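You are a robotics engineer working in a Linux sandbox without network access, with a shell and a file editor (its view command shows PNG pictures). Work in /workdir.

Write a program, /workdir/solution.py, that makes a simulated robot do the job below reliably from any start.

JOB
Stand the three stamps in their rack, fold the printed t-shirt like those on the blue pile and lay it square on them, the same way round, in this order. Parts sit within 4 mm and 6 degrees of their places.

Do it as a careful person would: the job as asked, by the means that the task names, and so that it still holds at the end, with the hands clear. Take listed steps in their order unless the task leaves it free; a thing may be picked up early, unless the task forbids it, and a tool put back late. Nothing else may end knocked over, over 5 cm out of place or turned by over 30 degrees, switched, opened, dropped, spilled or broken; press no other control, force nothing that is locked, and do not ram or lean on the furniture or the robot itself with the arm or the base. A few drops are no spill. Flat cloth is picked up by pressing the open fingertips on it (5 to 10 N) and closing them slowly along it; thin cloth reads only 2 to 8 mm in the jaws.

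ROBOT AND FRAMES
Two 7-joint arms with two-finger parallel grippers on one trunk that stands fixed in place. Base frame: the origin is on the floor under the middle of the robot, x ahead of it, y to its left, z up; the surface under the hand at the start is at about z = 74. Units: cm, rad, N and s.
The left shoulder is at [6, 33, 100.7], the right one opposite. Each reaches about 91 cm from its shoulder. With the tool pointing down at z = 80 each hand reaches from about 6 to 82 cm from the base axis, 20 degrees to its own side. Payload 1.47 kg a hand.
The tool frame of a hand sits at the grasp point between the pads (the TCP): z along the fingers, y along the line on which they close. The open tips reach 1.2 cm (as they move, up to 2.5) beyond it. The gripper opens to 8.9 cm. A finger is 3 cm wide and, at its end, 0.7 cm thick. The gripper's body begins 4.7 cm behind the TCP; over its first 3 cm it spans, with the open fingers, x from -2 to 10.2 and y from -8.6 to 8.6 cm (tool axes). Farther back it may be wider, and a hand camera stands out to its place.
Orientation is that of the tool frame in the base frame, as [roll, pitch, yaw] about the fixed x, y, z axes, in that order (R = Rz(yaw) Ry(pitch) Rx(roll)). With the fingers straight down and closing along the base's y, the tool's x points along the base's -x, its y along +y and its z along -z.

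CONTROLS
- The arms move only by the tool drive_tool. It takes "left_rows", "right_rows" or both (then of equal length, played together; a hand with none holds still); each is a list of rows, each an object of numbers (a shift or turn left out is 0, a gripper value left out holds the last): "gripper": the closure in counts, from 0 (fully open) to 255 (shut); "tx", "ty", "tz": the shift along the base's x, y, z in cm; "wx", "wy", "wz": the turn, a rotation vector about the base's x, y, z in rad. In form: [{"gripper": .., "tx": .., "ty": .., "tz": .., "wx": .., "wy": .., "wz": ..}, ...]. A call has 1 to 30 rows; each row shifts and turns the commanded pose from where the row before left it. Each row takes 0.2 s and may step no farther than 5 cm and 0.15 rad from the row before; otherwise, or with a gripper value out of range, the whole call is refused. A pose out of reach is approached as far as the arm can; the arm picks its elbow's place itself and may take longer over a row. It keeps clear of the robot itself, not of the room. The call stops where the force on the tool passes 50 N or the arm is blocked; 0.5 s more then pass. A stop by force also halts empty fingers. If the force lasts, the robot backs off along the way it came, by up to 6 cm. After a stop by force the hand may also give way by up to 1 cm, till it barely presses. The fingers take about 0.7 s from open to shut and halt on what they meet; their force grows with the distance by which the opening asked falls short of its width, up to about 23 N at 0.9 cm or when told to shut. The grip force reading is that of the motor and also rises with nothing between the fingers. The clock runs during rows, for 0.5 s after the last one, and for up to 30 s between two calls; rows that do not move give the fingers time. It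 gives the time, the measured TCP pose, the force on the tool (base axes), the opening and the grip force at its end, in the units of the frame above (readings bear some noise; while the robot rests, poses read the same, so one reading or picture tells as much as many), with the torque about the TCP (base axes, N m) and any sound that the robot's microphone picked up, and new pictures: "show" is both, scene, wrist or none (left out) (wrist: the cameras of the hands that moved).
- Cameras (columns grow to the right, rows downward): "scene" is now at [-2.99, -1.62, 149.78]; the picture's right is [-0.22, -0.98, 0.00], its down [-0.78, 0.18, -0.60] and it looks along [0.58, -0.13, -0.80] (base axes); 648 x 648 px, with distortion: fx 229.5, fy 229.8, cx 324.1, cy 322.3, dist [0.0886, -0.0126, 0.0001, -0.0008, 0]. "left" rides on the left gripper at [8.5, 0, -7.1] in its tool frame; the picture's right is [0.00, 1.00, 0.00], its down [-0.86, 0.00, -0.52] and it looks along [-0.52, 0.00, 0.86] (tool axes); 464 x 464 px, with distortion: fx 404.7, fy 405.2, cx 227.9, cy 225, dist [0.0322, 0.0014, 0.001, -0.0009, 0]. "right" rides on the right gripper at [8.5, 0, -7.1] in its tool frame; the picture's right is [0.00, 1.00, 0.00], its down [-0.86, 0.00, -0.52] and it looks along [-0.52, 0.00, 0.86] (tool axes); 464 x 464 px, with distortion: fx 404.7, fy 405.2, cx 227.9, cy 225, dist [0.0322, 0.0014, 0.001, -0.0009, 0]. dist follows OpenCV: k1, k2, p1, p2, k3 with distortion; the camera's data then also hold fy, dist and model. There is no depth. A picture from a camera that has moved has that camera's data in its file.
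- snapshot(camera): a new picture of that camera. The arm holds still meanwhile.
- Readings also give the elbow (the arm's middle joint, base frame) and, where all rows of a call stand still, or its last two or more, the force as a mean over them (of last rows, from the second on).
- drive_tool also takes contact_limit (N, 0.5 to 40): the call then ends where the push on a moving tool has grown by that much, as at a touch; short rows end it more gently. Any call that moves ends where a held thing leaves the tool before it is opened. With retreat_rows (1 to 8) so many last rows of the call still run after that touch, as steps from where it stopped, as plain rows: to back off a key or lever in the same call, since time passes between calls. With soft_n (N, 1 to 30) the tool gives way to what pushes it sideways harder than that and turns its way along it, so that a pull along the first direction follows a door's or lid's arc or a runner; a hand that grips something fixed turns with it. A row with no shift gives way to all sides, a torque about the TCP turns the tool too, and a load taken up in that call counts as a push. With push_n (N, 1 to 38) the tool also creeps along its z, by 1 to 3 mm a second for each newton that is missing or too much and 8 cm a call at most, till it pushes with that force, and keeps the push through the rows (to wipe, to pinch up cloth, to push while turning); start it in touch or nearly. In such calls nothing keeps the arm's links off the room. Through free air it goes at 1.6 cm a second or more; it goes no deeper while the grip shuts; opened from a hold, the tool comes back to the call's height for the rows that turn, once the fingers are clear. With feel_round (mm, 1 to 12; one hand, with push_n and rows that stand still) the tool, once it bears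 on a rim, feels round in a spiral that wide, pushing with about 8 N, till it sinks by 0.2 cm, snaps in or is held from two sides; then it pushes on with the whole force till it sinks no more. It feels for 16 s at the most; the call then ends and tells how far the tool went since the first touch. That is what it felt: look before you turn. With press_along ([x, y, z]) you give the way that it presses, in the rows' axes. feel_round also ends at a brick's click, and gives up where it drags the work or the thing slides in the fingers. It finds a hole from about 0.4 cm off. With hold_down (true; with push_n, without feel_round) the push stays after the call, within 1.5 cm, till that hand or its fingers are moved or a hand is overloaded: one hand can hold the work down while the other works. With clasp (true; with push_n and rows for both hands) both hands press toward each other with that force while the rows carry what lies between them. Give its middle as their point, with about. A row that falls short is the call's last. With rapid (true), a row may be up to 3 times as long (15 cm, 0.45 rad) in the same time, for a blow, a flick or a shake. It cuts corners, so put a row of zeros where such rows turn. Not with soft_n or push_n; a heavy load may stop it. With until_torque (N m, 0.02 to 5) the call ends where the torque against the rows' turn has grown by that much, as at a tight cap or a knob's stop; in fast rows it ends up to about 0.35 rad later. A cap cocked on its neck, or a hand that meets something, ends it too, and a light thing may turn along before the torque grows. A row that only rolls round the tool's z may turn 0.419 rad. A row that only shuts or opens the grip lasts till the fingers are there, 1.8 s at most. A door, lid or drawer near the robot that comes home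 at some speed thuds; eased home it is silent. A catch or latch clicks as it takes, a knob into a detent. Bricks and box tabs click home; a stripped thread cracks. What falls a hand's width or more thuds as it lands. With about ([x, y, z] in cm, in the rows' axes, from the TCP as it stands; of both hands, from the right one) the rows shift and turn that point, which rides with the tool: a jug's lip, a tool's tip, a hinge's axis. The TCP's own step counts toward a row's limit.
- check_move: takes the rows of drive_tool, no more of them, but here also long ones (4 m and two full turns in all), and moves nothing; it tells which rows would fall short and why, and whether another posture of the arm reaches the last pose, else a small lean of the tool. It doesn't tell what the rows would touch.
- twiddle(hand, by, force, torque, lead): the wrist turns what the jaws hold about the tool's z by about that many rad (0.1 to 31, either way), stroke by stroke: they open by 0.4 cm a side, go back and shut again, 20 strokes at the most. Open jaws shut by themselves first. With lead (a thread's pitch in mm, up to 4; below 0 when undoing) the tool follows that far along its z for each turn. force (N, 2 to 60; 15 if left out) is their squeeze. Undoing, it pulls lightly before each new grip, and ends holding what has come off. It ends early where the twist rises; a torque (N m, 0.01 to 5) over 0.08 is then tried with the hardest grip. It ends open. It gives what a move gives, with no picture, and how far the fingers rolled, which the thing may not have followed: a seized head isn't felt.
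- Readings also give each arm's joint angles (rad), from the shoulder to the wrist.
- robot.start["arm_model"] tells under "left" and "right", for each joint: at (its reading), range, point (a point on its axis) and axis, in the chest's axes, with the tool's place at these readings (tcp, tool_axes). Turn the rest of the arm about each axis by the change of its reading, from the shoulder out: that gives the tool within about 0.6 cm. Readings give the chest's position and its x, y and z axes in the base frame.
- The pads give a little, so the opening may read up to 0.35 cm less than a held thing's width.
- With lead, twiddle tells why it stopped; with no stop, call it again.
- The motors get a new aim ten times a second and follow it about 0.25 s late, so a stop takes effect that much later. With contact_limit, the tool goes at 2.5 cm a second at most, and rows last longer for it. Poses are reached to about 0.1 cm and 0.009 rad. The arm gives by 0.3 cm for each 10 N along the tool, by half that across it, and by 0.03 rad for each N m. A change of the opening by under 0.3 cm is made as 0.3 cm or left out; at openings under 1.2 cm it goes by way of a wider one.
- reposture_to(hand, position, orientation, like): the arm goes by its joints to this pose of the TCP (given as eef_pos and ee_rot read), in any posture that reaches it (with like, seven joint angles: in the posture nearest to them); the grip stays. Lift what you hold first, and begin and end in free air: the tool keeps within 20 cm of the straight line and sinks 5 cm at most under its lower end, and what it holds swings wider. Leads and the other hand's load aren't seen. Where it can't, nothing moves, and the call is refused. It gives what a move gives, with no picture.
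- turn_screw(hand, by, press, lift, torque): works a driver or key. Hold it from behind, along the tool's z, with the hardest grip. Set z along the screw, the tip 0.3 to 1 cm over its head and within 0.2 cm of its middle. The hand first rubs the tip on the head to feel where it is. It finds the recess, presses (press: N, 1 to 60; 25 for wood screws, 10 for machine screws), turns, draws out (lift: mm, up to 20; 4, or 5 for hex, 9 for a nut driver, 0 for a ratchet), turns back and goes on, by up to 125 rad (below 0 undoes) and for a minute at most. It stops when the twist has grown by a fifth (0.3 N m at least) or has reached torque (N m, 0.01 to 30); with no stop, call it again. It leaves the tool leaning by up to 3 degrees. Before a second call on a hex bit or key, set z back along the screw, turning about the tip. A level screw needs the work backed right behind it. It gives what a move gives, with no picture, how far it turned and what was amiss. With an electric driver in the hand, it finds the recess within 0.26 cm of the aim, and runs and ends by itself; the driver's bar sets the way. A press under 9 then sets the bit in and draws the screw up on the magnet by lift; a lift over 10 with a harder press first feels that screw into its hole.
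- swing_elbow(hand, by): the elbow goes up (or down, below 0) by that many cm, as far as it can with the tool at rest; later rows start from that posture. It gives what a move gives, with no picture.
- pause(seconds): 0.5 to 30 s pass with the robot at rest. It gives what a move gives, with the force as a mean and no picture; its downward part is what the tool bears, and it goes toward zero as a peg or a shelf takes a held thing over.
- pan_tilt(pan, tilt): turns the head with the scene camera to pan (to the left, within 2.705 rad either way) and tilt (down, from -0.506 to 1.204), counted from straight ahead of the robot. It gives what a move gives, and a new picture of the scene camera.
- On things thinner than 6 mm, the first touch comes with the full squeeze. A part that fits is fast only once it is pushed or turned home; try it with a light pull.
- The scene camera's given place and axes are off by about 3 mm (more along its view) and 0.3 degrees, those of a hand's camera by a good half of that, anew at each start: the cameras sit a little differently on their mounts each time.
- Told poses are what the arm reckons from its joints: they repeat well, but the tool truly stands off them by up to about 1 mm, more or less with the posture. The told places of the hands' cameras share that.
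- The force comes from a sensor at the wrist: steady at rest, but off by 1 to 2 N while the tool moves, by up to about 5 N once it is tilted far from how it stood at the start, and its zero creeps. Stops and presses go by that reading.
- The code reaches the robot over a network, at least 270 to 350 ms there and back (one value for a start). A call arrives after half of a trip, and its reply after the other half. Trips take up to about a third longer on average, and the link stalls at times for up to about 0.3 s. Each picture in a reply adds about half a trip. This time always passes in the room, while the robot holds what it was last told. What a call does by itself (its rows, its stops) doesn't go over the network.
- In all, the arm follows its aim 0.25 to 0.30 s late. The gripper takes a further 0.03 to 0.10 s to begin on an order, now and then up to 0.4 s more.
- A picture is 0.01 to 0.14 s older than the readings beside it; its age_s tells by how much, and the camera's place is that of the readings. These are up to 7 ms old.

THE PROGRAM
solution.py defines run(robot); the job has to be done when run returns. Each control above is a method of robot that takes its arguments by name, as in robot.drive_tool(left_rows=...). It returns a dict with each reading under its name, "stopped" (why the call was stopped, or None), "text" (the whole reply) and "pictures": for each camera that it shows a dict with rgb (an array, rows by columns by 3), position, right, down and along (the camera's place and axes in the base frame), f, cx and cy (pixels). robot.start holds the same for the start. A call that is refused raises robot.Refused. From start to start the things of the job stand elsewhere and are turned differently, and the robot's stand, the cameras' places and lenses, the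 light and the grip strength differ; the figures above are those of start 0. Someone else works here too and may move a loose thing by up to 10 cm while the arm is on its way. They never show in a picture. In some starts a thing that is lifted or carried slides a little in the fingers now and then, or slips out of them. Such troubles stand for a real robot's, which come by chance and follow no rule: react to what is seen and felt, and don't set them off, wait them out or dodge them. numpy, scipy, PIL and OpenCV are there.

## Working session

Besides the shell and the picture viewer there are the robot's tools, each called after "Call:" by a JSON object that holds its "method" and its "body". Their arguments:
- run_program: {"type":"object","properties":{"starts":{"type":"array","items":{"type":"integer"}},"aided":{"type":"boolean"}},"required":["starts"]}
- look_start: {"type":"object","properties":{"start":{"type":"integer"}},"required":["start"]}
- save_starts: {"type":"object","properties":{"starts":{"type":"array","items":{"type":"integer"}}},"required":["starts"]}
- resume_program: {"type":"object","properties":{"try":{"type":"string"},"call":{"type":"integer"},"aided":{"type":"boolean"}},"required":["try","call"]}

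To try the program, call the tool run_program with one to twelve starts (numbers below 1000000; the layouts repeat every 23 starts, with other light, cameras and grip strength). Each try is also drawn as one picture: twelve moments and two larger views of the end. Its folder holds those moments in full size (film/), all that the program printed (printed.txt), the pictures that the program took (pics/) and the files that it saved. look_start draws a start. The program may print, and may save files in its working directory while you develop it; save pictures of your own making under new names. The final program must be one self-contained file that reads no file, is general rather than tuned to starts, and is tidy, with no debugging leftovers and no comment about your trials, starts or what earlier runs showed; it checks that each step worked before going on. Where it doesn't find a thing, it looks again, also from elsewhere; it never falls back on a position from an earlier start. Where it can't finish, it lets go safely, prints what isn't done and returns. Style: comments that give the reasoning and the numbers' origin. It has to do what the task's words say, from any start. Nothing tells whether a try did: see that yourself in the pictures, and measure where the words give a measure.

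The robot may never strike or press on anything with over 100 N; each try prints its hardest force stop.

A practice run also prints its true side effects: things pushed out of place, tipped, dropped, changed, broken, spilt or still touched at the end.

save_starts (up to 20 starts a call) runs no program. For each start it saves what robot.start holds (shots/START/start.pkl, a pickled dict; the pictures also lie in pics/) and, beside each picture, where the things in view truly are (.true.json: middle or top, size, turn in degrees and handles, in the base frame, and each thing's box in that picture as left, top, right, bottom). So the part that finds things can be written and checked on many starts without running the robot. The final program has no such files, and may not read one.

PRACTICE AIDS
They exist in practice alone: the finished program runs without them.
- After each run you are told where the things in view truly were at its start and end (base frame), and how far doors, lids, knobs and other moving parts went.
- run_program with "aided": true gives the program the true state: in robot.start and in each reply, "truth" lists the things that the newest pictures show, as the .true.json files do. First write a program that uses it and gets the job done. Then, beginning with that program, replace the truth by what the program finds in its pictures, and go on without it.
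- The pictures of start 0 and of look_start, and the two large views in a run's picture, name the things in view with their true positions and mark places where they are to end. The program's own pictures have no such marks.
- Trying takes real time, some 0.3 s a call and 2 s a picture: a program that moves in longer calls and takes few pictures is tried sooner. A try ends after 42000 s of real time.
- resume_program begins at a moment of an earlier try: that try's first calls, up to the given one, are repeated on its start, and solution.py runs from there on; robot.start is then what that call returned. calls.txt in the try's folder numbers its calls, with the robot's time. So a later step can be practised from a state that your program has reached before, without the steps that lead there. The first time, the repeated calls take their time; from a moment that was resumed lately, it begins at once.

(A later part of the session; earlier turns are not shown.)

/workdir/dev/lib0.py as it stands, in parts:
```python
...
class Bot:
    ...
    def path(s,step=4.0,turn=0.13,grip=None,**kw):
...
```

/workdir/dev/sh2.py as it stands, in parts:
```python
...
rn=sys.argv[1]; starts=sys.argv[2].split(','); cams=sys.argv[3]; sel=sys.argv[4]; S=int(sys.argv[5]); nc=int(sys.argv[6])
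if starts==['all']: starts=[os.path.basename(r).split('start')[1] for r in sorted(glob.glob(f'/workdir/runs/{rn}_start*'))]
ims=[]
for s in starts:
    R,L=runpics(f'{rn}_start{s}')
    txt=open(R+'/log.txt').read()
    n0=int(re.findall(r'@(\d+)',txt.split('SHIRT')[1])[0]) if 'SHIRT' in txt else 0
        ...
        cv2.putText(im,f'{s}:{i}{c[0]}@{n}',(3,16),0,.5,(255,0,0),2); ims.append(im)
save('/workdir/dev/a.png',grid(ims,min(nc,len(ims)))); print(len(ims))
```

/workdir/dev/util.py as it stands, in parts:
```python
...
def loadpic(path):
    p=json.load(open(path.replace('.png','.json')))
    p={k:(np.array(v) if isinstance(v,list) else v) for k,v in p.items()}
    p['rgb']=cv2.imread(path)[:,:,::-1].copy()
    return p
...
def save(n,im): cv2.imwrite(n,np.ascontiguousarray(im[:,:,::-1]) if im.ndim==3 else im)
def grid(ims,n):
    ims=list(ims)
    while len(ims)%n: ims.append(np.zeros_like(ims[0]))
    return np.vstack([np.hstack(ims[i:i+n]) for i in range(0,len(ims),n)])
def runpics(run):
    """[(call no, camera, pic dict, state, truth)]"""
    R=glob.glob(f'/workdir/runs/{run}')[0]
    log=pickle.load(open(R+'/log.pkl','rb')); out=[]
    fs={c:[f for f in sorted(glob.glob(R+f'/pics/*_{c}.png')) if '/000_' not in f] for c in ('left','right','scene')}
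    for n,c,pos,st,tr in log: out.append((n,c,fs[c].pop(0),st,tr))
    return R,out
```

```bash
cd /workdir/dev && cat > sh3.py <<'EOF'
# usage: sh3.py run starts size ncols which  -- the pictures that `measure` used (+ the last two side views), one row per start
import sys,os,re
from util import *
rn=sys.argv[1]; starts=sys.argv[2].split(','); S=int(sys.argv[3]); nc=int(sys.argv[4])
if starts==['all']: starts=[os.path.basename(r).split('start')[1] for r in sorted(glob.glob(f'/workdir/runs/{rn}_start*'))]
ims=[]
for s in starts:
    R,L=runpics(f'{rn}_start{s}')
    txt=open(R+'/log.txt').read()
    ns=[int(n) for n in re.findall(r'@(\d+) [^\n]*\n   # shirt',txt)]
    sel=[l for l in L if l[0] in ns and l[1]=='right']+L[-2:]
    row=[]
    for n,c,f,st,tr in sel[-nc:]:
        im=cv2.resize(loadpic(f)['rgb'],(S,S),interpolation=cv2.INTER_AREA)
        im=(255*(im/255.)**0.75).astype(np.uint8)
        cv2.putText(im,f'{s}@{n}',(3,16),0,.5,(255,0,0),2); row.append(im)
    ims+=[np.zeros((S,S,3),np.uint8)]*(nc-len(row))+row
save('/workdir/dev/a.png',grid(ims,nc))
EOF
python3 sh3.py 012 0,1,8,10,14,11 232 7
```

```text
(no output)
```

View /workdir/dev/a.png

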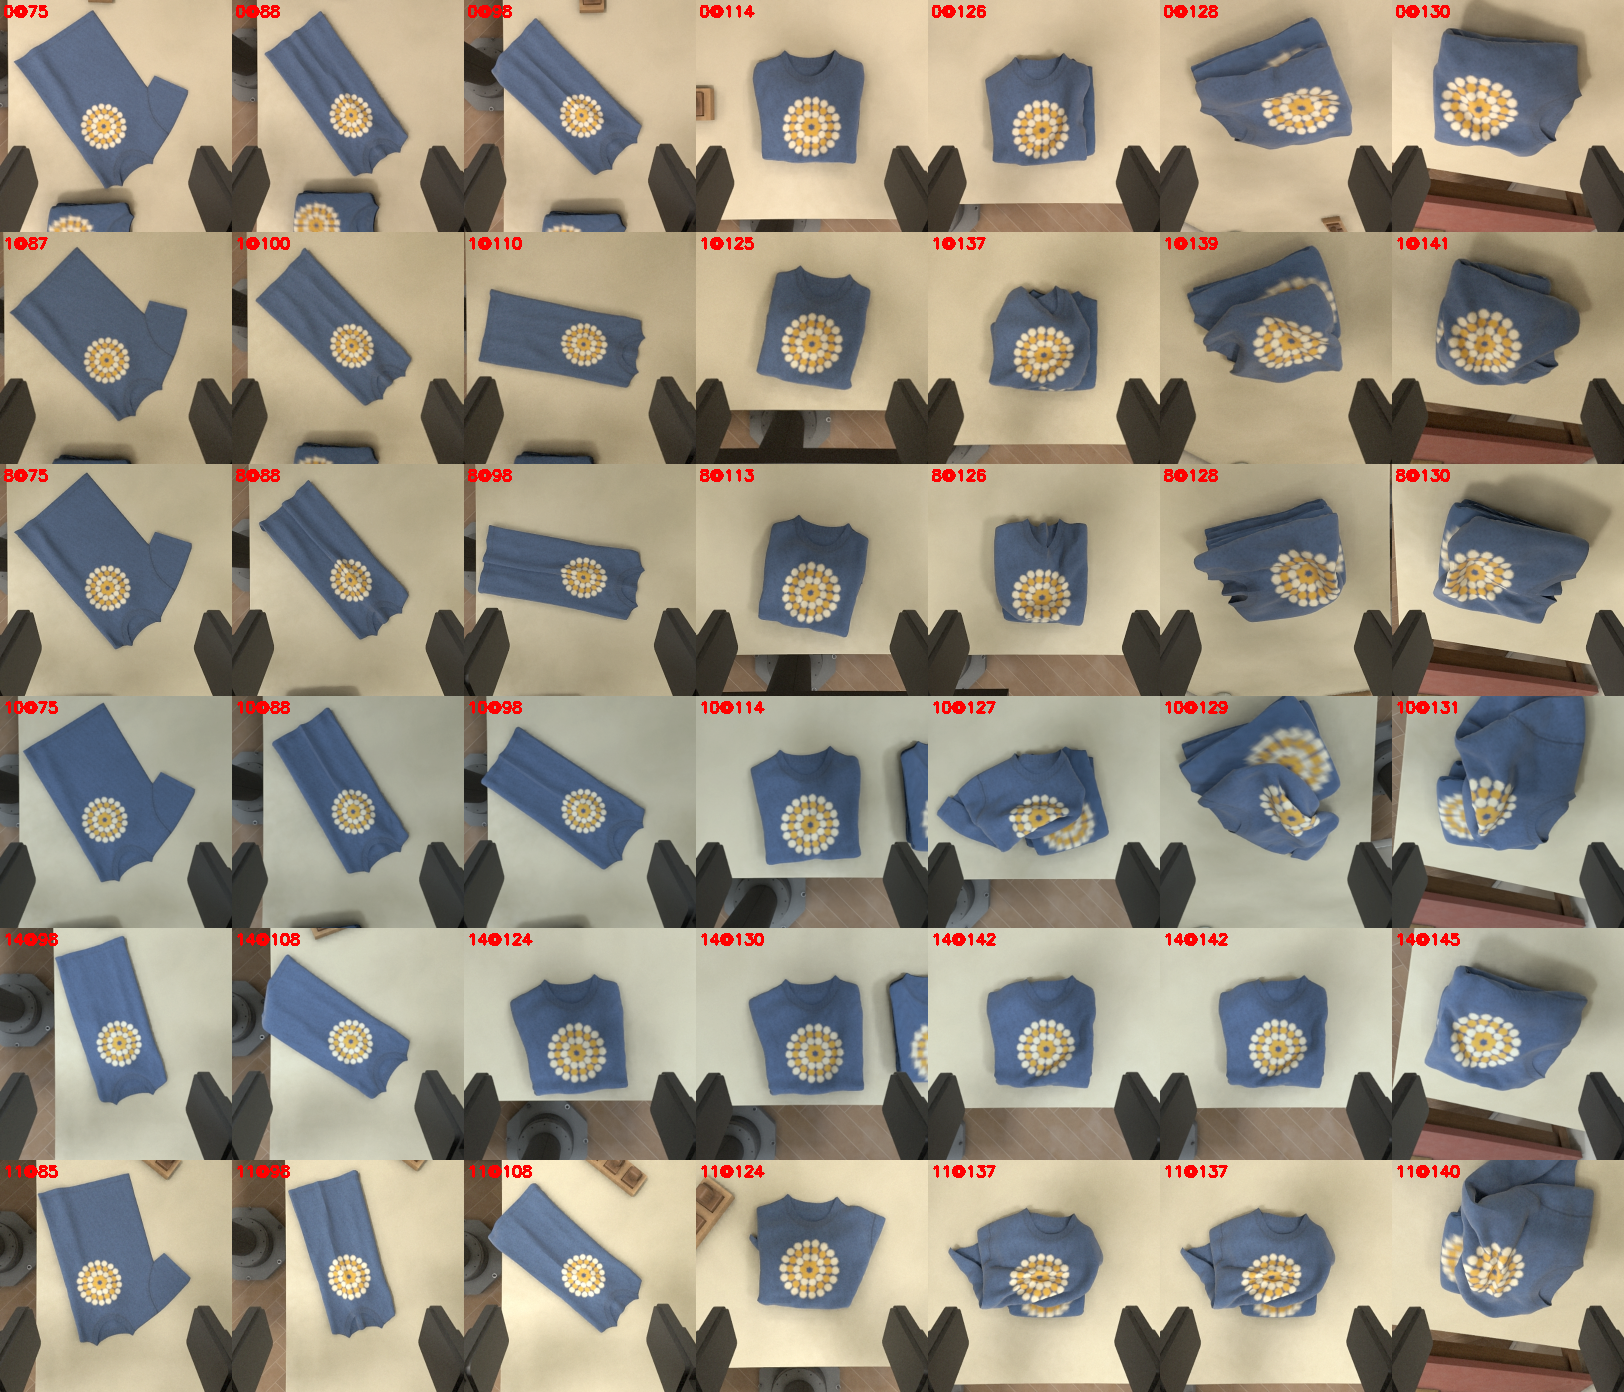

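```bash
cd /workdir/dev && python3 sh3.py 012 17,15,16,21,20,22 232 7
```

```text
(no output)
```

View /workdir/dev/a.png

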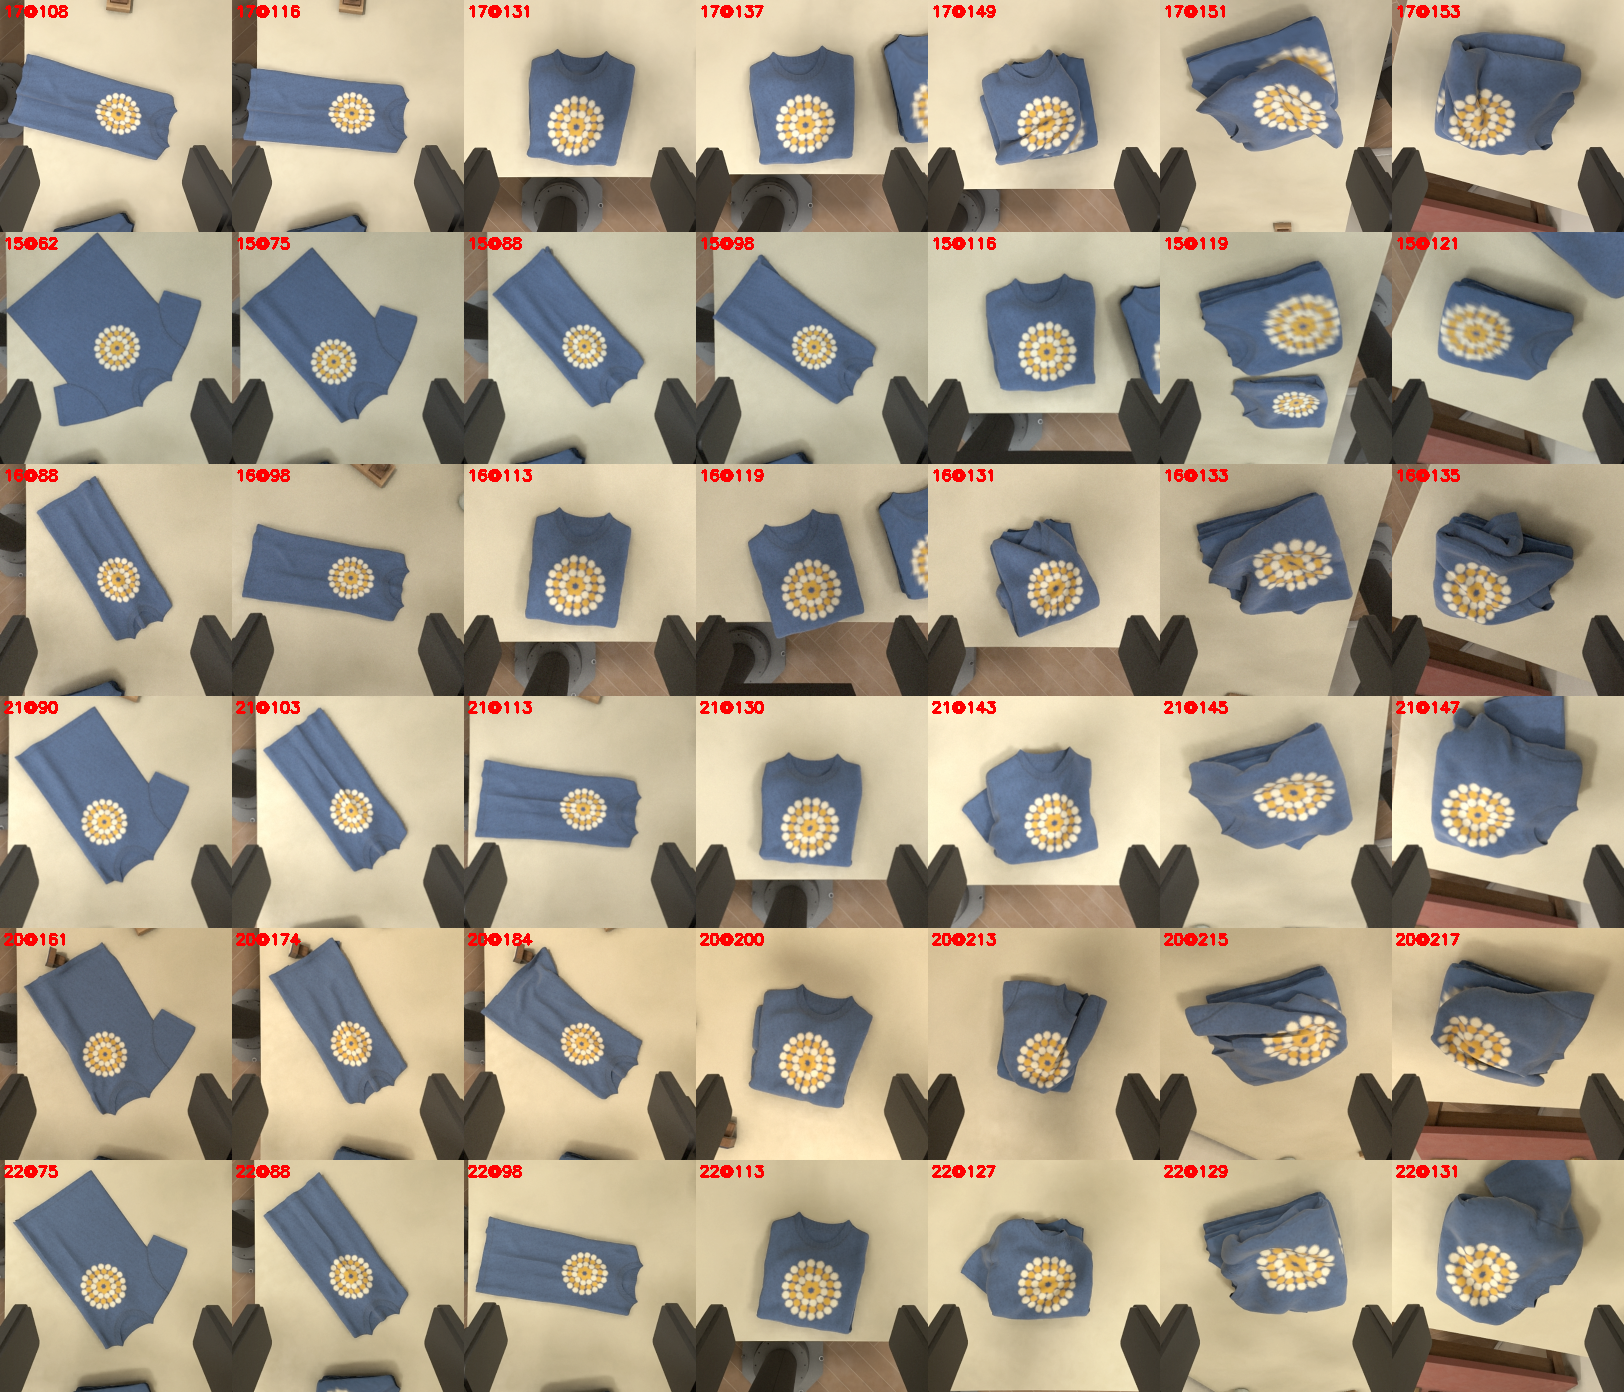

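```bash
cd /workdir/runs; for s in 0 1 8 10 14 11 17 15 16 21 20 22; do echo "== $s"; awk '/^SHIRT/{f=1} f' 012_start$s/log.txt | grep "# shirt\|^STRIP\|^HALF\|^PACKET\|TROUBLE\|Error" | grep -B1 -A9 STRIP | grep -v "^STRIP\|^HALF" | tr -d ' ' | cut -c1-170; done
```

```text
== 0
#shirt[58.78,-29.77,75.0,-54.75]804.83[[-28.2,-9.54],[16.05,9.86]]1.0[[-9.37,9.73],[-9.21,9.74],[-9.14,9.82],[-9.17,9.51],[-9.03,9.61]]
#shirt[54.43,-24.23,75.0,-45.0]806.97[[-27.78,-9.64],[16.06,10.04]]1.0[[-9.06,10.04],[-9.17,9.8],[-9.06,9.92],[-9.17,9.56],[-9.06,9.68]]
#shirt[52.8,-16.62,76.0,-3.25]452.81[[-7.62,-10.19],[15.84,12.55]]1.0[[-9.36,10.21],[-9.68,11.4],[-10.19,12.55]]
PACKET
#shirt[50.69,-59.02,80.1,3.25]441.53[[-7.22,-11.37],[15.24,10.74]]1.0[[-11.04,9.87],[-11.21,10.2],[-11.22,10.69]]
== 1
#shirt[56.28,-17.46,75.0,-44.75]809.31[[-28.07,-9.75],[15.95,9.94]]1.0[[-9.64,9.81],[-9.45,9.65],[-9.25,9.38],[-9.29,9.33],[-9.21,9.18]]
#shirt[59.85,-14.67,75.0,-11.0]814.58[[-27.99,-9.88],[16.0,10.02]]1.0[[-9.83,9.85],[-9.66,9.63],[-9.38,9.51],[-9.4,9.46],[-9.44,9.58]]
#shirt[42.04,-11.43,76.0,-11.5]440.64[[-8.72,-9.98],[15.27,10.21]]1.0[[-9.55,9.93],[-9.92,10.21],[-9.64,10.07]]
PACKET
#shirt[49.12,-53.01,80.1,-1.75]418.83[[-7.45,-11.1],[14.0,10.89]]1.0[[-11.03,10.32],[-11.02,10.85],[-10.67,8.52]]
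== 8
#shirt[55.83,-13.4,75.0,-49.0]785.97[[-28.35,-9.23],[15.95,9.69]]1.0[[-8.75,9.32],[-8.8,9.44],[-8.77,9.36],[-8.97,9.36],[-8.93,9.63]]
#shirt[57.69,-10.59,75.0,-10.25]789.08[[-28.17,-9.28],[15.85,9.94]]1.0[[-9.01,9.38],[-8.84,9.38],[-8.8,9.37],[-9.05,9.51],[-9.26,9.86]]
#shirt[41.21,-8.29,76.0,-11.25]425.42[[-7.64,-9.99],[15.38,10.63]]1.0[[-9.14,9.95],[-9.86,10.5],[-9.67,10.53]]
PACKET
#shirt[42.17,-55.15,80.1,-0.5]381.47[[-5.71,-9.38],[15.95,9.86]]1.0[[-9.09,8.41],[-9.38,9.63],[-9.16,9.85]]
== 10
#shirt[57.48,-13.08,75.0,-58.75]814.03[[-28.29,-9.96],[16.26,9.73]]1.0[[-9.45,9.01],[-9.51,9.22],[-9.72,9.29],[-9.94,9.44],[-9.95,9.63]]
#shirt[59.1,-11.52,75.0,-34.25]818.83[[-28.2,-10.22],[16.15,9.85]]1.0[[-9.34,9.06],[-9.52,9.21],[-9.71,9.38],[-10.07,9.58],[-10.18,9.75]]
#shirt[44.27,-24.91,76.0,4.5]452.19[[-7.52,-11.12],[15.71,11.24]]1.0[[-9.82,9.63],[-10.3,10.27],[-11.1,11.13]]
PACKET
#shirt[46.34,-52.83,80.1,14.0]522.67[[-6.66,-13.37],[15.13,20.3]]1.0[[-13.14,11.6],[-12.93,18.72],[-13.37,17.59]]
== 14
#shirt[60.34,-19.04,75.0,-72.75]825.53[[-27.77,-10.03],[16.08,9.97]]1.0[[-9.65,9.74],[-9.97,9.69],[-9.9,9.61],[-9.73,9.56],[-9.74,9.67]]
#shirt[64.12,-14.8,75.0,-33.75]799.14[[-27.59,-10.43],[15.96,10.08]]1.0[[-5.22,9.85],[-10.2,9.49],[-10.1,9.41],[-9.81,9.47],[-9.94,9.57]]
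#shirt[53.4,-16.61,76.0,5.5]468.31[[-8.42,-10.19],[15.67,12.68]]1.0[[-9.9,10.1],[-9.99,11.28],[-10.01,12.6]]
PACKET
#shirt[54.28,-42.79,76.0,2.75]473.94[[-8.48,-10.22],[15.62,13.02]]1.0[[-9.77,10.27],[-10.04,11.48],[-9.98,13.02]]
#shirt[57.37,-68.49,80.1,-1.0]441.78[[-8.32,-10.11],[14.7,12.1]]1.0[[-9.76,10.25],[-9.66,11.36],[-9.89,11.96]]
== 11
#shirt[60.27,-18.88,75.0,-73.5]784.44[[-27.69,-9.45],[15.9,10.14]]1.0[[-9.4,9.95],[-8.95,9.83],[-8.85,9.54],[-8.79,9.32],[-8.77,9.41]]
#shirt[64.93,-12.17,75.0,-39.75]779.11[[-27.46,-9.5],[15.73,10.73]]1.0[[-9.05,10.67],[-8.96,9.69],[-8.88,9.39],[-8.76,9.48],[-8.88,9.63]]
#shirt[63.86,-5.43,76.0,-1.0]491.28[[-8.12,-15.29],[15.11,12.31]]1.0[[-10.84,10.16],[-13.06,11.28],[-15.29,10.88]]
PACKET
#shirt[66.78,-68.83,80.1,-6.5]498.53[[-7.21,-11.99],[14.86,19.41]]1.0[[-9.36,14.0],[-11.33,19.39],[-10.56,13.77]]
== 17
#shirt[57.4,-17.96,75.0,-74.25]791.17[[-28.09,-9.84],[16.21,9.04]]1.0[[-9.7,8.96],[-9.64,8.95],[-9.63,8.82],[-9.64,8.9],[-9.48,9.04]]
#shirt[62.89,-10.16,75.0,-15.25]793.08[[-28.15,-10.08],[15.92,9.2]]1.0[[-10.08,9.2],[-9.71,8.92],[-9.67,8.79],[-9.71,8.85],[-9.66,9.1]]
#shirt[63.07,-9.39,75.0,-5.75]798.47[[-28.21,-9.88],[15.91,9.26]]1.0[[-9.88,9.25],[-9.69,8.96],[-9.64,8.82],[-9.76,8.88],[-9.76,9.16]]
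#shirt[48.86,-8.17,76.0,-3.0]439.53[[-8.15,-11.42],[15.48,10.09]]1.0[[-9.62,9.26],[-10.65,9.74],[-11.33,9.88]]
PACKET
#shirt[48.57,-20.1,76.0,4.25]453.19[[-8.09,-10.85],[15.69,10.89]]1.0[[-9.8,9.96],[-10.41,10.53],[-10.69,10.59]]
#shirt[53.09,-48.12,80.1,11.0]429.53[[-6.58,-9.79],[15.21,12.77]]1.0[[-9.63,11.78],[-9.73,12.33],[-9.64,11.84]]
== 15
#shirt[54.74,-11.31,75.0,-48.75]815.86[[-27.77,-9.6],[15.99,10.43]]1.0[[-9.44,10.03],[-9.33,9.57],[-9.26,9.67],[-9.5,9.72],[-9.57,10.01]]
#shirt[55.61,-10.3,75.0,-36.0]830.11[[-27.63,-9.86],[16.12,12.1]]1.0[[-9.53,11.95],[-9.55,10.13],[-9.42,9.89],[-9.4,9.86],[-9.35,10.12]]
#shirt[41.09,-23.81,76.0,4.75]467.25[[-8.1,-10.62],[15.61,11.88]]1.0[[-9.37,11.1],[-10.04,11.87],[-10.54,11.77]]
PACKET
== 16
#shirt[58.37,-23.01,75.0,-58.75]786.03[[-27.89,-9.69],[15.99,9.25]]1.0[[-9.67,9.03],[-9.37,9.06],[-9.25,9.1],[-9.39,9.02],[-9.48,9.07]]
#shirt[65.61,-15.64,75.0,-9.75]789.31[[-27.64,-9.91],[15.74,9.87]]1.0[[-9.63,9.61],[-9.44,9.05],[-9.29,9.05],[-9.4,9.15],[-9.91,9.32]]
#shirt[44.57,-12.0,76.0,-7.0]430.28[[-8.06,-9.96],[15.66,9.9]]1.0[[-9.45,9.53],[-9.65,9.51],[-9.91,9.81]]
PACKET
#shirt[39.54,-36.31,76.0,16.75]431.86[[-7.94,-9.82],[15.73,9.98]]1.0[[-9.49,9.65],[-9.68,9.57],[-9.77,9.95]]
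#shirt[46.65,-63.85,80.1,21.5]368.89[[-7.12,-8.02],[14.67,11.72]]1.0[[-7.96,10.83],[-7.21,11.42],[-7.46,9.66]]
== 21
#shirt[59.08,-15.0,75.0,-54.5]808.83[[-28.01,-9.8],[15.96,9.84]]1.0[[-9.74,9.75],[-9.34,9.84],[-9.22,9.65],[-9.29,9.48],[-9.19,9.24]]
#shirt[63.36,-11.51,75.0,-5.75]812.75[[-27.83,-9.97],[15.72,10.36]]1.0[[-9.92,10.23],[-9.47,9.72],[-9.21,9.6],[-9.35,9.62],[-9.25,9.54]]
#shirt[44.04,-9.82,76.0,-5.0]419.33[[-7.57,-10.0],[15.45,10.65]]1.0[[-9.17,9.81],[-9.61,10.34],[-9.8,10.48]]
PACKET
#shirt[47.7,-58.92,80.1,7.25]487.94[[-7.56,-9.16],[15.73,18.23]]1.0[[-8.57,14.37],[-8.05,17.96],[-9.09,12.59]]
== 20
#shirt[58.03,-10.02,75.0,-59.0]822.97[[-27.77,-9.73],[15.75,11.56]]1.0[[-9.62,11.48],[-9.6,10.56],[-9.09,10.01],[-9.18,9.86],[-9.41,9.91]]
#shirt[59.77,-8.64,75.0,-35.75]828.56[[-27.94,-9.5],[15.6,15.48]]1.0[[-9.13,12.27],[-9.49,11.12],[-9.1,10.14],[-9.13,9.91],[-9.22,10.21]]
#shirt[58.91,-1.61,76.0,-13.5]468.61[[-7.99,-10.77],[15.32,12.68]]1.0[[-9.07,11.26],[-9.81,12.38],[-10.67,11.76]]
PACKET
#shirt[57.88,-48.86,80.1,-11.75]386.61[[-6.82,-9.9],[16.03,11.61]]1.0[[-6.81,9.53],[-7.78,9.67],[-9.27,11.0]]
== 22
#shirt[59.38,-23.08,75.0,-53.75]819.28[[-28.28,-9.5],[16.01,10.06]]1.0[[-9.47,9.93],[-9.39,10.04],[-9.2,9.91],[-9.22,9.65],[-9.23,9.86]]
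#shirt[63.75,-17.79,75.0,-10.0]822.53[[-27.94,-9.73],[15.79,10.45]]1.0[[-9.69,10.3],[-9.58,9.96],[-9.27,9.91],[-9.29,9.81],[-9.46,10.16]]
#shirt[44.1,-15.05,76.0,-10.5]433.61[[-7.93,-9.88],[15.29,10.51]]1.0[[-9.47,10.04],[-9.69,10.51],[-9.58,10.49]]
PACKET
#shirt[58.14,-59.61,80.1,0.5]437.25[[-7.1,-9.35],[13.45,17.66]]1.0[[-8.97,12.53],[-9.35,17.32],[-7.41,11.27]]
```

```bash
cd /workdir/dev && python3 sh2.py 012 14,0,8 sr -12: 300 6; awk '/^PACKET/{f=1} f' ../runs/012_start14/log.txt | cut -c1-210
```

```text
36
PACKET
@125 [348|2230] repos r:[57.18, -17.99, 88.54] F[0.1, 0.5, -0.7] w8.88 e[19, -28, 127] j[0.5, 0.3, -0.2, 1.9, 0.1, 0.9, 1.7] 
@126 [350|2240] drive r:[57.16, -18.02, 76.89] F[0.0, 0.3, -0.7] w8.88 e[23, -26, 124] j[0.4, 0.5, -0.2, 2.0, 0.1, 0.7, 1.7] 
@127 [355|2358] drive r:[57.99, -44.76, 75.92] F[0.1, 1.9, 3.2] w8.93 e[25, -34, 123] j[0.0, 0.5, -0.2, 2.0, 0.2, 0.6, 1.1] 
@128 [357|2384] drive r:[57.93, -44.79, 89.85] F[-0.4, 0.3, -1.1] w8.88 e[19, -34, 127] j[0.0, 0.3, -0.3, 1.9, 0.1, 1.0, 1.2] 
@129 [360|2386] repos r:[53.13, -41.79, 107.58] F[0.0, 0.2, -0.8] w8.88 e[0, -32, 130] j[-0.2, -0.4, -0.0, 2.3, 0.2, 0.7, -0.3] 
@130 snapshot right 
   # shirt [54.28, -42.79, 76.0, 2.75] 473.94 [[-8.48, -10.22], [15.62, 13.02]] 1.0 [[-9.77, 10.27], [-10.04, 11.48], [-9.98, 13.02]]
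   T [56.0, -42.3, 75.1] 77.9 [[62.9, -35.8, 74.5], [63.6, -48.0, 74.7], [60.9, -43.8, 74.5], [64.2, -40.5, 74.1]] [68.8, -42.2, 74.2] 0.34 {}
@131 [363|2388] repos r:[57.79, -51.69, 89.37] F[-0.1, 0.2, -0.8] w8.88 e[19, -39, 126] j[-0.5, 0.3, 0.2, 1.8, -0.1, 1.0, -0.3] 
@132 [364|2389] drive r:[57.78, -51.67, 89.39] F[-0.1, 0.4, -0.9] w5.0 e[19, -39, 126] j[-0.5, 0.3, 0.2, 1.8, -0.1, 1.0, -0.3] 
@133 [366|2406] drive r:[57.77, -51.62, 77.67] F[-0.3, 0.2, -0.7] w5.0 e[23, -41, 123] j[-0.5, 0.5, 0.2, 1.9, -0.1, 0.7, -0.3] 
@134 [376|2625] drive r:[58.02, -51.56, 77.3] F[0.1, 1.6, 6.9] w0.76 e[24, -42, 123] j[-0.5, 0.5, 0.2, 1.9, -0.1, 0.7, -0.3] right 
@135 [379|2683] drive r:[58.21, -57.44, 85.98] F[-0.3, 0.3, -1.3] w0.71 e[22, -42, 124] j[-0.6, 0.5, 0.2, 1.7, -0.1, 1.0, -0.5] scene right 
   T [57.0, -52.2, 77.9] 86.0 [[63.9, -46.4, 74.4], [64.0, -56.9, 80.9], [61.5, -53.9, 76.6], [65.1, -51.2, 74.5]] [68.7, -53.7, 76.0] 0.27 {}
@136 [382|2738] drive r:[59.47, -69.28, 83.45] F[-0.2, 0.7, -0.7] w0.71 e[25, -47, 119] j[-0.7, 0.7, 0.1, 1.4, -0.1, 1.0, -0.6] scene right 
   T [58.3, -61.3, 78.3] 83.5 [[65.6, -55.2, 75.8], [65.2, -67.3, 79.3], [62.6, -62.2, 78.7], [66.0, -57.4, 77.3]] [70.6, -62.2, 78.3] 0.3 {}
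@137 [384|2786] drive r:[60.04, -76.5, 82.35] F[-0.4, 0.9, -0.4] w0.71 e[27, -51, 113] j[-0.7, 1.0, 0.1, 1.0, -0.1, 1.2, -0.7] scene right 
   T [59.0, -67.9, 79.1] 82.4 [[66.6, -60.7, 78.6], [65.8, -74.3, 78.9], [63.2, -69.2, 78.7], [66.4, -63.3, 78.3]] [71.2, -69.2, 78.5] 0.32 {}
@138 [387|2815] drive r:[60.06, -77.4, 87.36] F[-0.2, 0.2, -1.1] w3.53 e[26, -50, 115] j[-0.7, 0.9, 0.1, 1.0, -0.1, 1.2, -0.7] scene right 
   T [59.0, -67.8, 79.0] 81.9 [[66.6, -60.7, 78.6], [65.8, -74.3, 79.1], [63.2, -69.2, 78.6], [66.5, -63.3, 78.2]] [71.3, -69.2, 78.4] 0.33 {}
@139 [389|2816] drive r:[60.06, -77.34, 87.43] F[-0.3, 0.3, -0.9] w8.88 e[26, -49, 115] j[-0.7, 0.9, 0.1, 1.0, -0.1, 1.2, -0.7] 
@140 [391|2817] drive r:[59.65, -77.12, 89.94] F[0.2, 0.7, -1.2] w8.88 e[26, -49, 116] j[-0.7, 0.8, 0.1, 1.0, -0.1, 1.2, -0.7] 
@141 [393|2819] repos r:[55.15, -67.71, 111.59] F[0.0, 0.0, -1.0] w8.88 e[12, -39, 129] j[-0.9, 0.1, 0.2, 1.7, 0.4, 1.0, -0.9] 
@142 snapshot right 
   # shirt [57.37, -68.49, 80.1, -1.0] 441.78 [[-8.32, -10.11], [14.7, 12.1]] 1.0 [[-9.76, 10.25], [-9.66, 11.36], [-9.89, 11.96]]
   T [59.0, -67.8, 79.0] 81.9 [[66.6, -60.7, 78.6], [65.8, -74.3, 79.1], [63.2, -69.2, 78.6], [66.5, -63.3, 78.2]] [71.3, -69.2, 78.4] 0.33 {}
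REFUSED reposture_to it found no way there; nothing moved {'hand': 'right', 'position': '[56.17, -80.41, 98.85]', 'orientation': '[-3.14, 0.21, -1.84]', 'like': '[-0.76, 0.3, 0.0, 1.7, 0.0, 1.2, 1.08]'}
@143 check_move right hand would fall short: row 1 (row 1: the arm is stretched; short by 2.9 cm and 0.314 rad; no clear posture reaches the last pose from here; it does with the tool turned by [-0.14, -0.489, 
the right hand cannot get to [ 56. -80.  99.]
@144 [397|2822] repos r:[54.15, -54.9, 98.77] F[-0.2, 0.2, -0.6] w8.88 e[13, -36, 130] j[-0.5, 0.1, 0.1, 1.9, -0.2, 1.0, -2.3] 
@145 snapshot right 
```

View /workdir/dev/a.png

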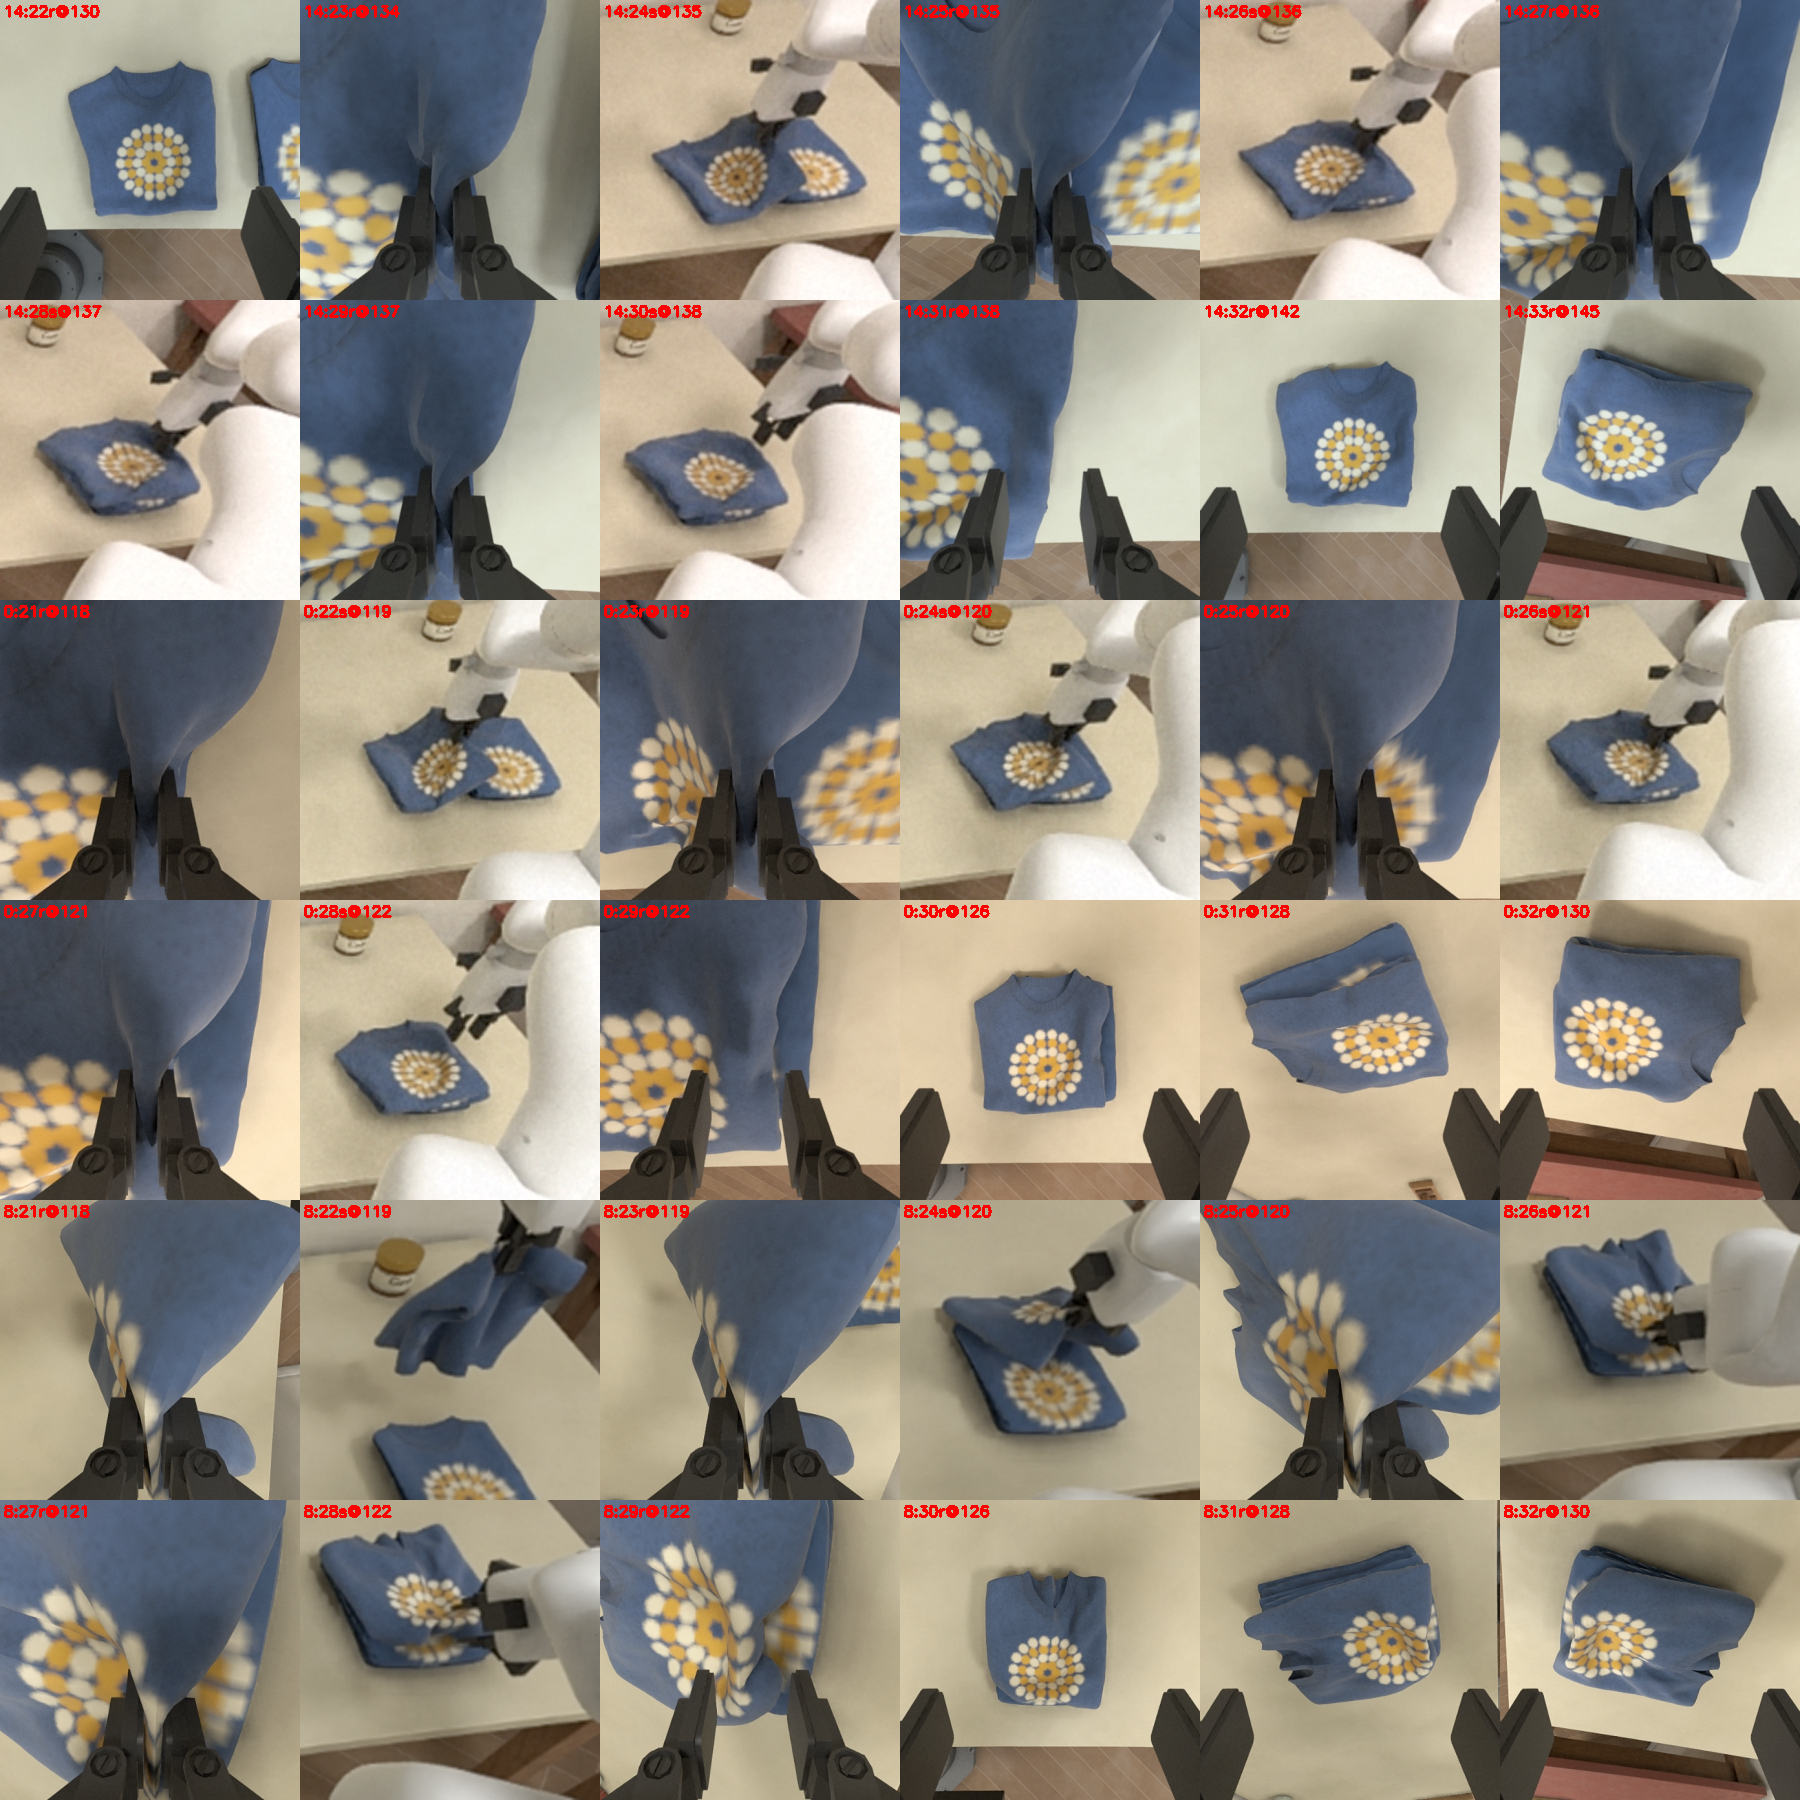

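```bash
cd /workdir/runs; awk '/^SHIRT/{exit} 1' 012_start20/log.txt | sed 's/ e\[.*j\[[^]]*\]//' | sed -n 58,125p | cut -c1-190; cat 012_start20/printed.txt; for s in 0 1 8 10 14 11 17 15 16 21 20 22; do echo -n "$s: "; awk '/^SHIRT/{exit} 1' 012_start$s/log.txt | grep "# slid\|# down\|TROUBLE" | awk '{printf "%s %s, ", $2,$3}'; echo; done; grep -A12 "^PACKET" 012_start15/log.txt | cut -c1-200
```

```text
   # handle 0.19
   # handle 0.18
   # handle 0.24
@36 [96|89] repos l:[35.98, 36.0, 115.96] F[0.1, 0.3, -0.5] w3.4 
@37 snapshot scene 
@38 [99|92] repos l:[52.27, 20.77, 92.53] F[0.2, 0.1, 0.0] w3.4 
@39 snapshot left 
   # spot_stamp [53.14, 17.21, 74.0, 49.39] 0.86 [0.73, 0.49]
   # grip 0.0 90.0 0.0 0.0
@40 [102|95] repos l:[53.14, 17.17, 89.47] F[0.4, 0.1, -0.3] w3.4 
@41 [103|96] drive l:[53.16, 17.26, 86.14] F[0.7, 0.1, 0.1] w3.8 left 
   # pick [53.05, 17.21, 74.0, 48.52] 0.65
@42 [108|100] drive l:[53.06, 17.18, 78.55] F[0.4, 0.0, 0.2] w3.8 left 
@43 [110|102] drive l:[53.02, 17.19, 78.51] F[-0.1, 0.0, 0.3] w1.99 left 
   # held [0.01, 0.09, 4.51] [0.1, 0.13, 0.0] 0.58
@44 [114|106] drive l:[68.22, 26.45, 86.02] F[0.4, 0.2, -0.4] w1.99 left 
   # slid 0.0
   # pocket [-0.2, 0.12, 0.0] 0.62
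@45 [121|114] drive l:[67.99, 26.72, 79.47] F[0.2, -0.2, 0.0] w1.99 left stopped in row 24 (left hand): the force on the tool changed by as much as was asked; the commanded pose now lies on 
   # down -0.04 [-1.0, 1.0, 0.0]
@46 [124|117] drive l:[68.01, 26.71, 91.47] F[0.1, 0.1, -0.7] w3.4 
@47 [127|119] repos l:[62.19, 30.37, 93.59] F[0.3, 0.2, -0.4] w3.4 
@48 snapshot left 
   # rack [65.35, 32.03, 74.0, 25.66] 0.72
   # handle 0.64
   # handle 0.11
   # handle 0.18
@49 [133|123] repos l:[35.97, 36.02, 115.98] F[0.0, -0.2, -0.6] w3.4 
@50 snapshot scene 
@51 [135|126] repos l:[36.55, 36.67, 92.59] F[0.2, 0.0, -0.1] w3.4 
@52 snapshot left 
   # spot_stamp [38.41, 33.73, 74.0, 21.82] 0.85 [0.74, 0.46]
   # grip 1.0 180.0 0.0 0.0
@53 [139|129] repos l:[38.43, 33.74, 89.5] F[0.1, -0.4, -0.6] w3.4 
@54 [141|131] drive l:[38.38, 33.74, 86.14] F[0.2, 0.3, -0.1] w4.6 left 
   # pick [38.58, 33.68, 74.0, 22.04] 0.71
@55 [145|134] drive l:[38.6, 33.65, 78.44] F[0.3, -0.3, 0.0] w4.6 left 
@56 [152|140] drive l:[38.6, 33.65, 78.47] F[0.1, -0.3, -0.2] w2.79 left 
   # held [-0.02, 0.11, 4.47] [-0.03, 0.11, 0.0] 0.57
@57 [158|147] drive l:[65.43, 32.0, 86.16] F[0.1, -0.2, -0.9] w2.79 left 
   # slid 0.0
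   # pocket [-0.09, 0.0, 0.0] 0.62
@58 [165|157] drive l:[64.97, 32.19, 79.46] F[-0.1, -0.1, 0.3] w2.79 left stopped in row 25 (left hand): the force on the tool changed by as much as was asked; the commanded pose now lies on
   # down -0.01 [-1.0, 1.0, 0.0]
@59 [168|159] drive l:[64.92, 32.19, 91.48] F[-0.1, 0.3, -0.2] w4.2 
@60 [170|161] repos l:[62.14, 30.46, 93.53] F[0.0, 0.1, -0.7] w4.2 
@61 snapshot left 
   # rack [65.0, 31.99, 74.0, 26.47] 0.71
   # handle 0.55
   # handle 0.66
   # handle 0.2
@62 [176|165] repos l:[36.03, 35.95, 116.02] F[-0.1, -0.2, -0.4] w4.2 
@63 snapshot scene 
@64 [179|168] repos l:[54.11, 28.79, 108.59] F[-0.4, 0.0, -0.3] w4.2 
@65 snapshot left 
@66 [181|171] repos l:[43.88, 15.66, 92.6] F[0.6, -0.2, -0.1] w4.2 
@67 snapshot left 
@68 [184|173] repos l:[55.41, 9.2, 108.57] F[-0.1, 0.2, -0.5] w4.2 
@69 snapshot left 
@70 [186|176] repos l:[53.04, 45.13, 108.55] F[-0.1, 0.0, -0.7] w4.2 
@71 snapshot left 
@72 [189|179] repos l:[72.04, 28.66, 108.46] F[-0.1, -0.6, -1.0] w4.2 
@73 snapshot left 
@74 [193|182] repos l:[61.69, 30.4, 93.63] F[0.2, 0.1, -0.2] w4.2 
@75 snapshot left 
   # rack [65.02, 32.04, 74.0, 26.7] 0.73
   # handle 0.6
   # handle 0.62
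0: slid 0.0, down -0.01, slid 0.0, down 0.0, slid 0.0, down -0.02, 
1: slid 0.0, down 0.01, slid 0.0, down 1.01, slid 0.0, down 0.0, slid 0.0, down 0.02, 
8: slid 0.0, down 0.06, slid 0.0, down 0.02, slid 0.0, down -0.0, 
10: slid 0.0, down -0.0, slid 0.0, down 0.01, slid 0.0, down 0.0, 
14: slid 0.0, down -0.0, slid 0.0, down -0.0, slid 0.0, down 0.03, 
11: slid 0.0, down 0.0, slid 0.0, down 0.02, slid 0.0, down -0.0, 
17: slid 0.0, down -0.01, slid 0.0, down 0.04, slid 0.0, down 0.01, 
15: slid 0.0, down -0.02, slid 0.0, down 0.01, slid 0.0, down 0.04, 
16: slid 0.0, down 0.04, slid 0.0, down 0.05, slid 0.0, down 0.06, 
21: slid 0.0, down -0.01, slid -5.0, slid 0.0, down 0.03, slid 0.0, down -0.01, 
20: slid 0.0, down 0.43, slid -6.0, slid 0.0, down -0.04, slid 0.0, down -0.01, only 2, 
22: slid 0.0, down -0.01, slid 0.0, down -0.01, slid 0.0, down -0.03, 
PACKET
REFUSED reposture_to it found no way there; nothing moved {'hand': 'right', 'position': '[31.12, -24.01, 90.26]', 'orientation': '[-2.27, 0.0, -1.49]', 'like': '[0.34, 0.3, 0.0, 1.7, 0.0, 1.2, 1.83]'}
@117 check_move right hand would fall short: row 1 (row 1: joint 4 at its end (1 is at the shoulder); short by 5.7 cm and 0.454 rad; no clear posture reaches the last pose from here; it does with the 
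Traceback (most recent call last):
  File "solution.py", line 1320, in run
    try: j.run()
         ~~~~~^^
  File "solution.py", line 957, in run
    self.lay_on_pile()
    ~~~~~~~~~~~~~~~~^^
  File "solution.py", line 1227, in lay_on_pile
    arms.travel("right", scoop(-2.5, w, 12))
    ~~~~~~~~~~~^^^^^^^^^^^^^^^^^^^^^^^^^^^^^
```

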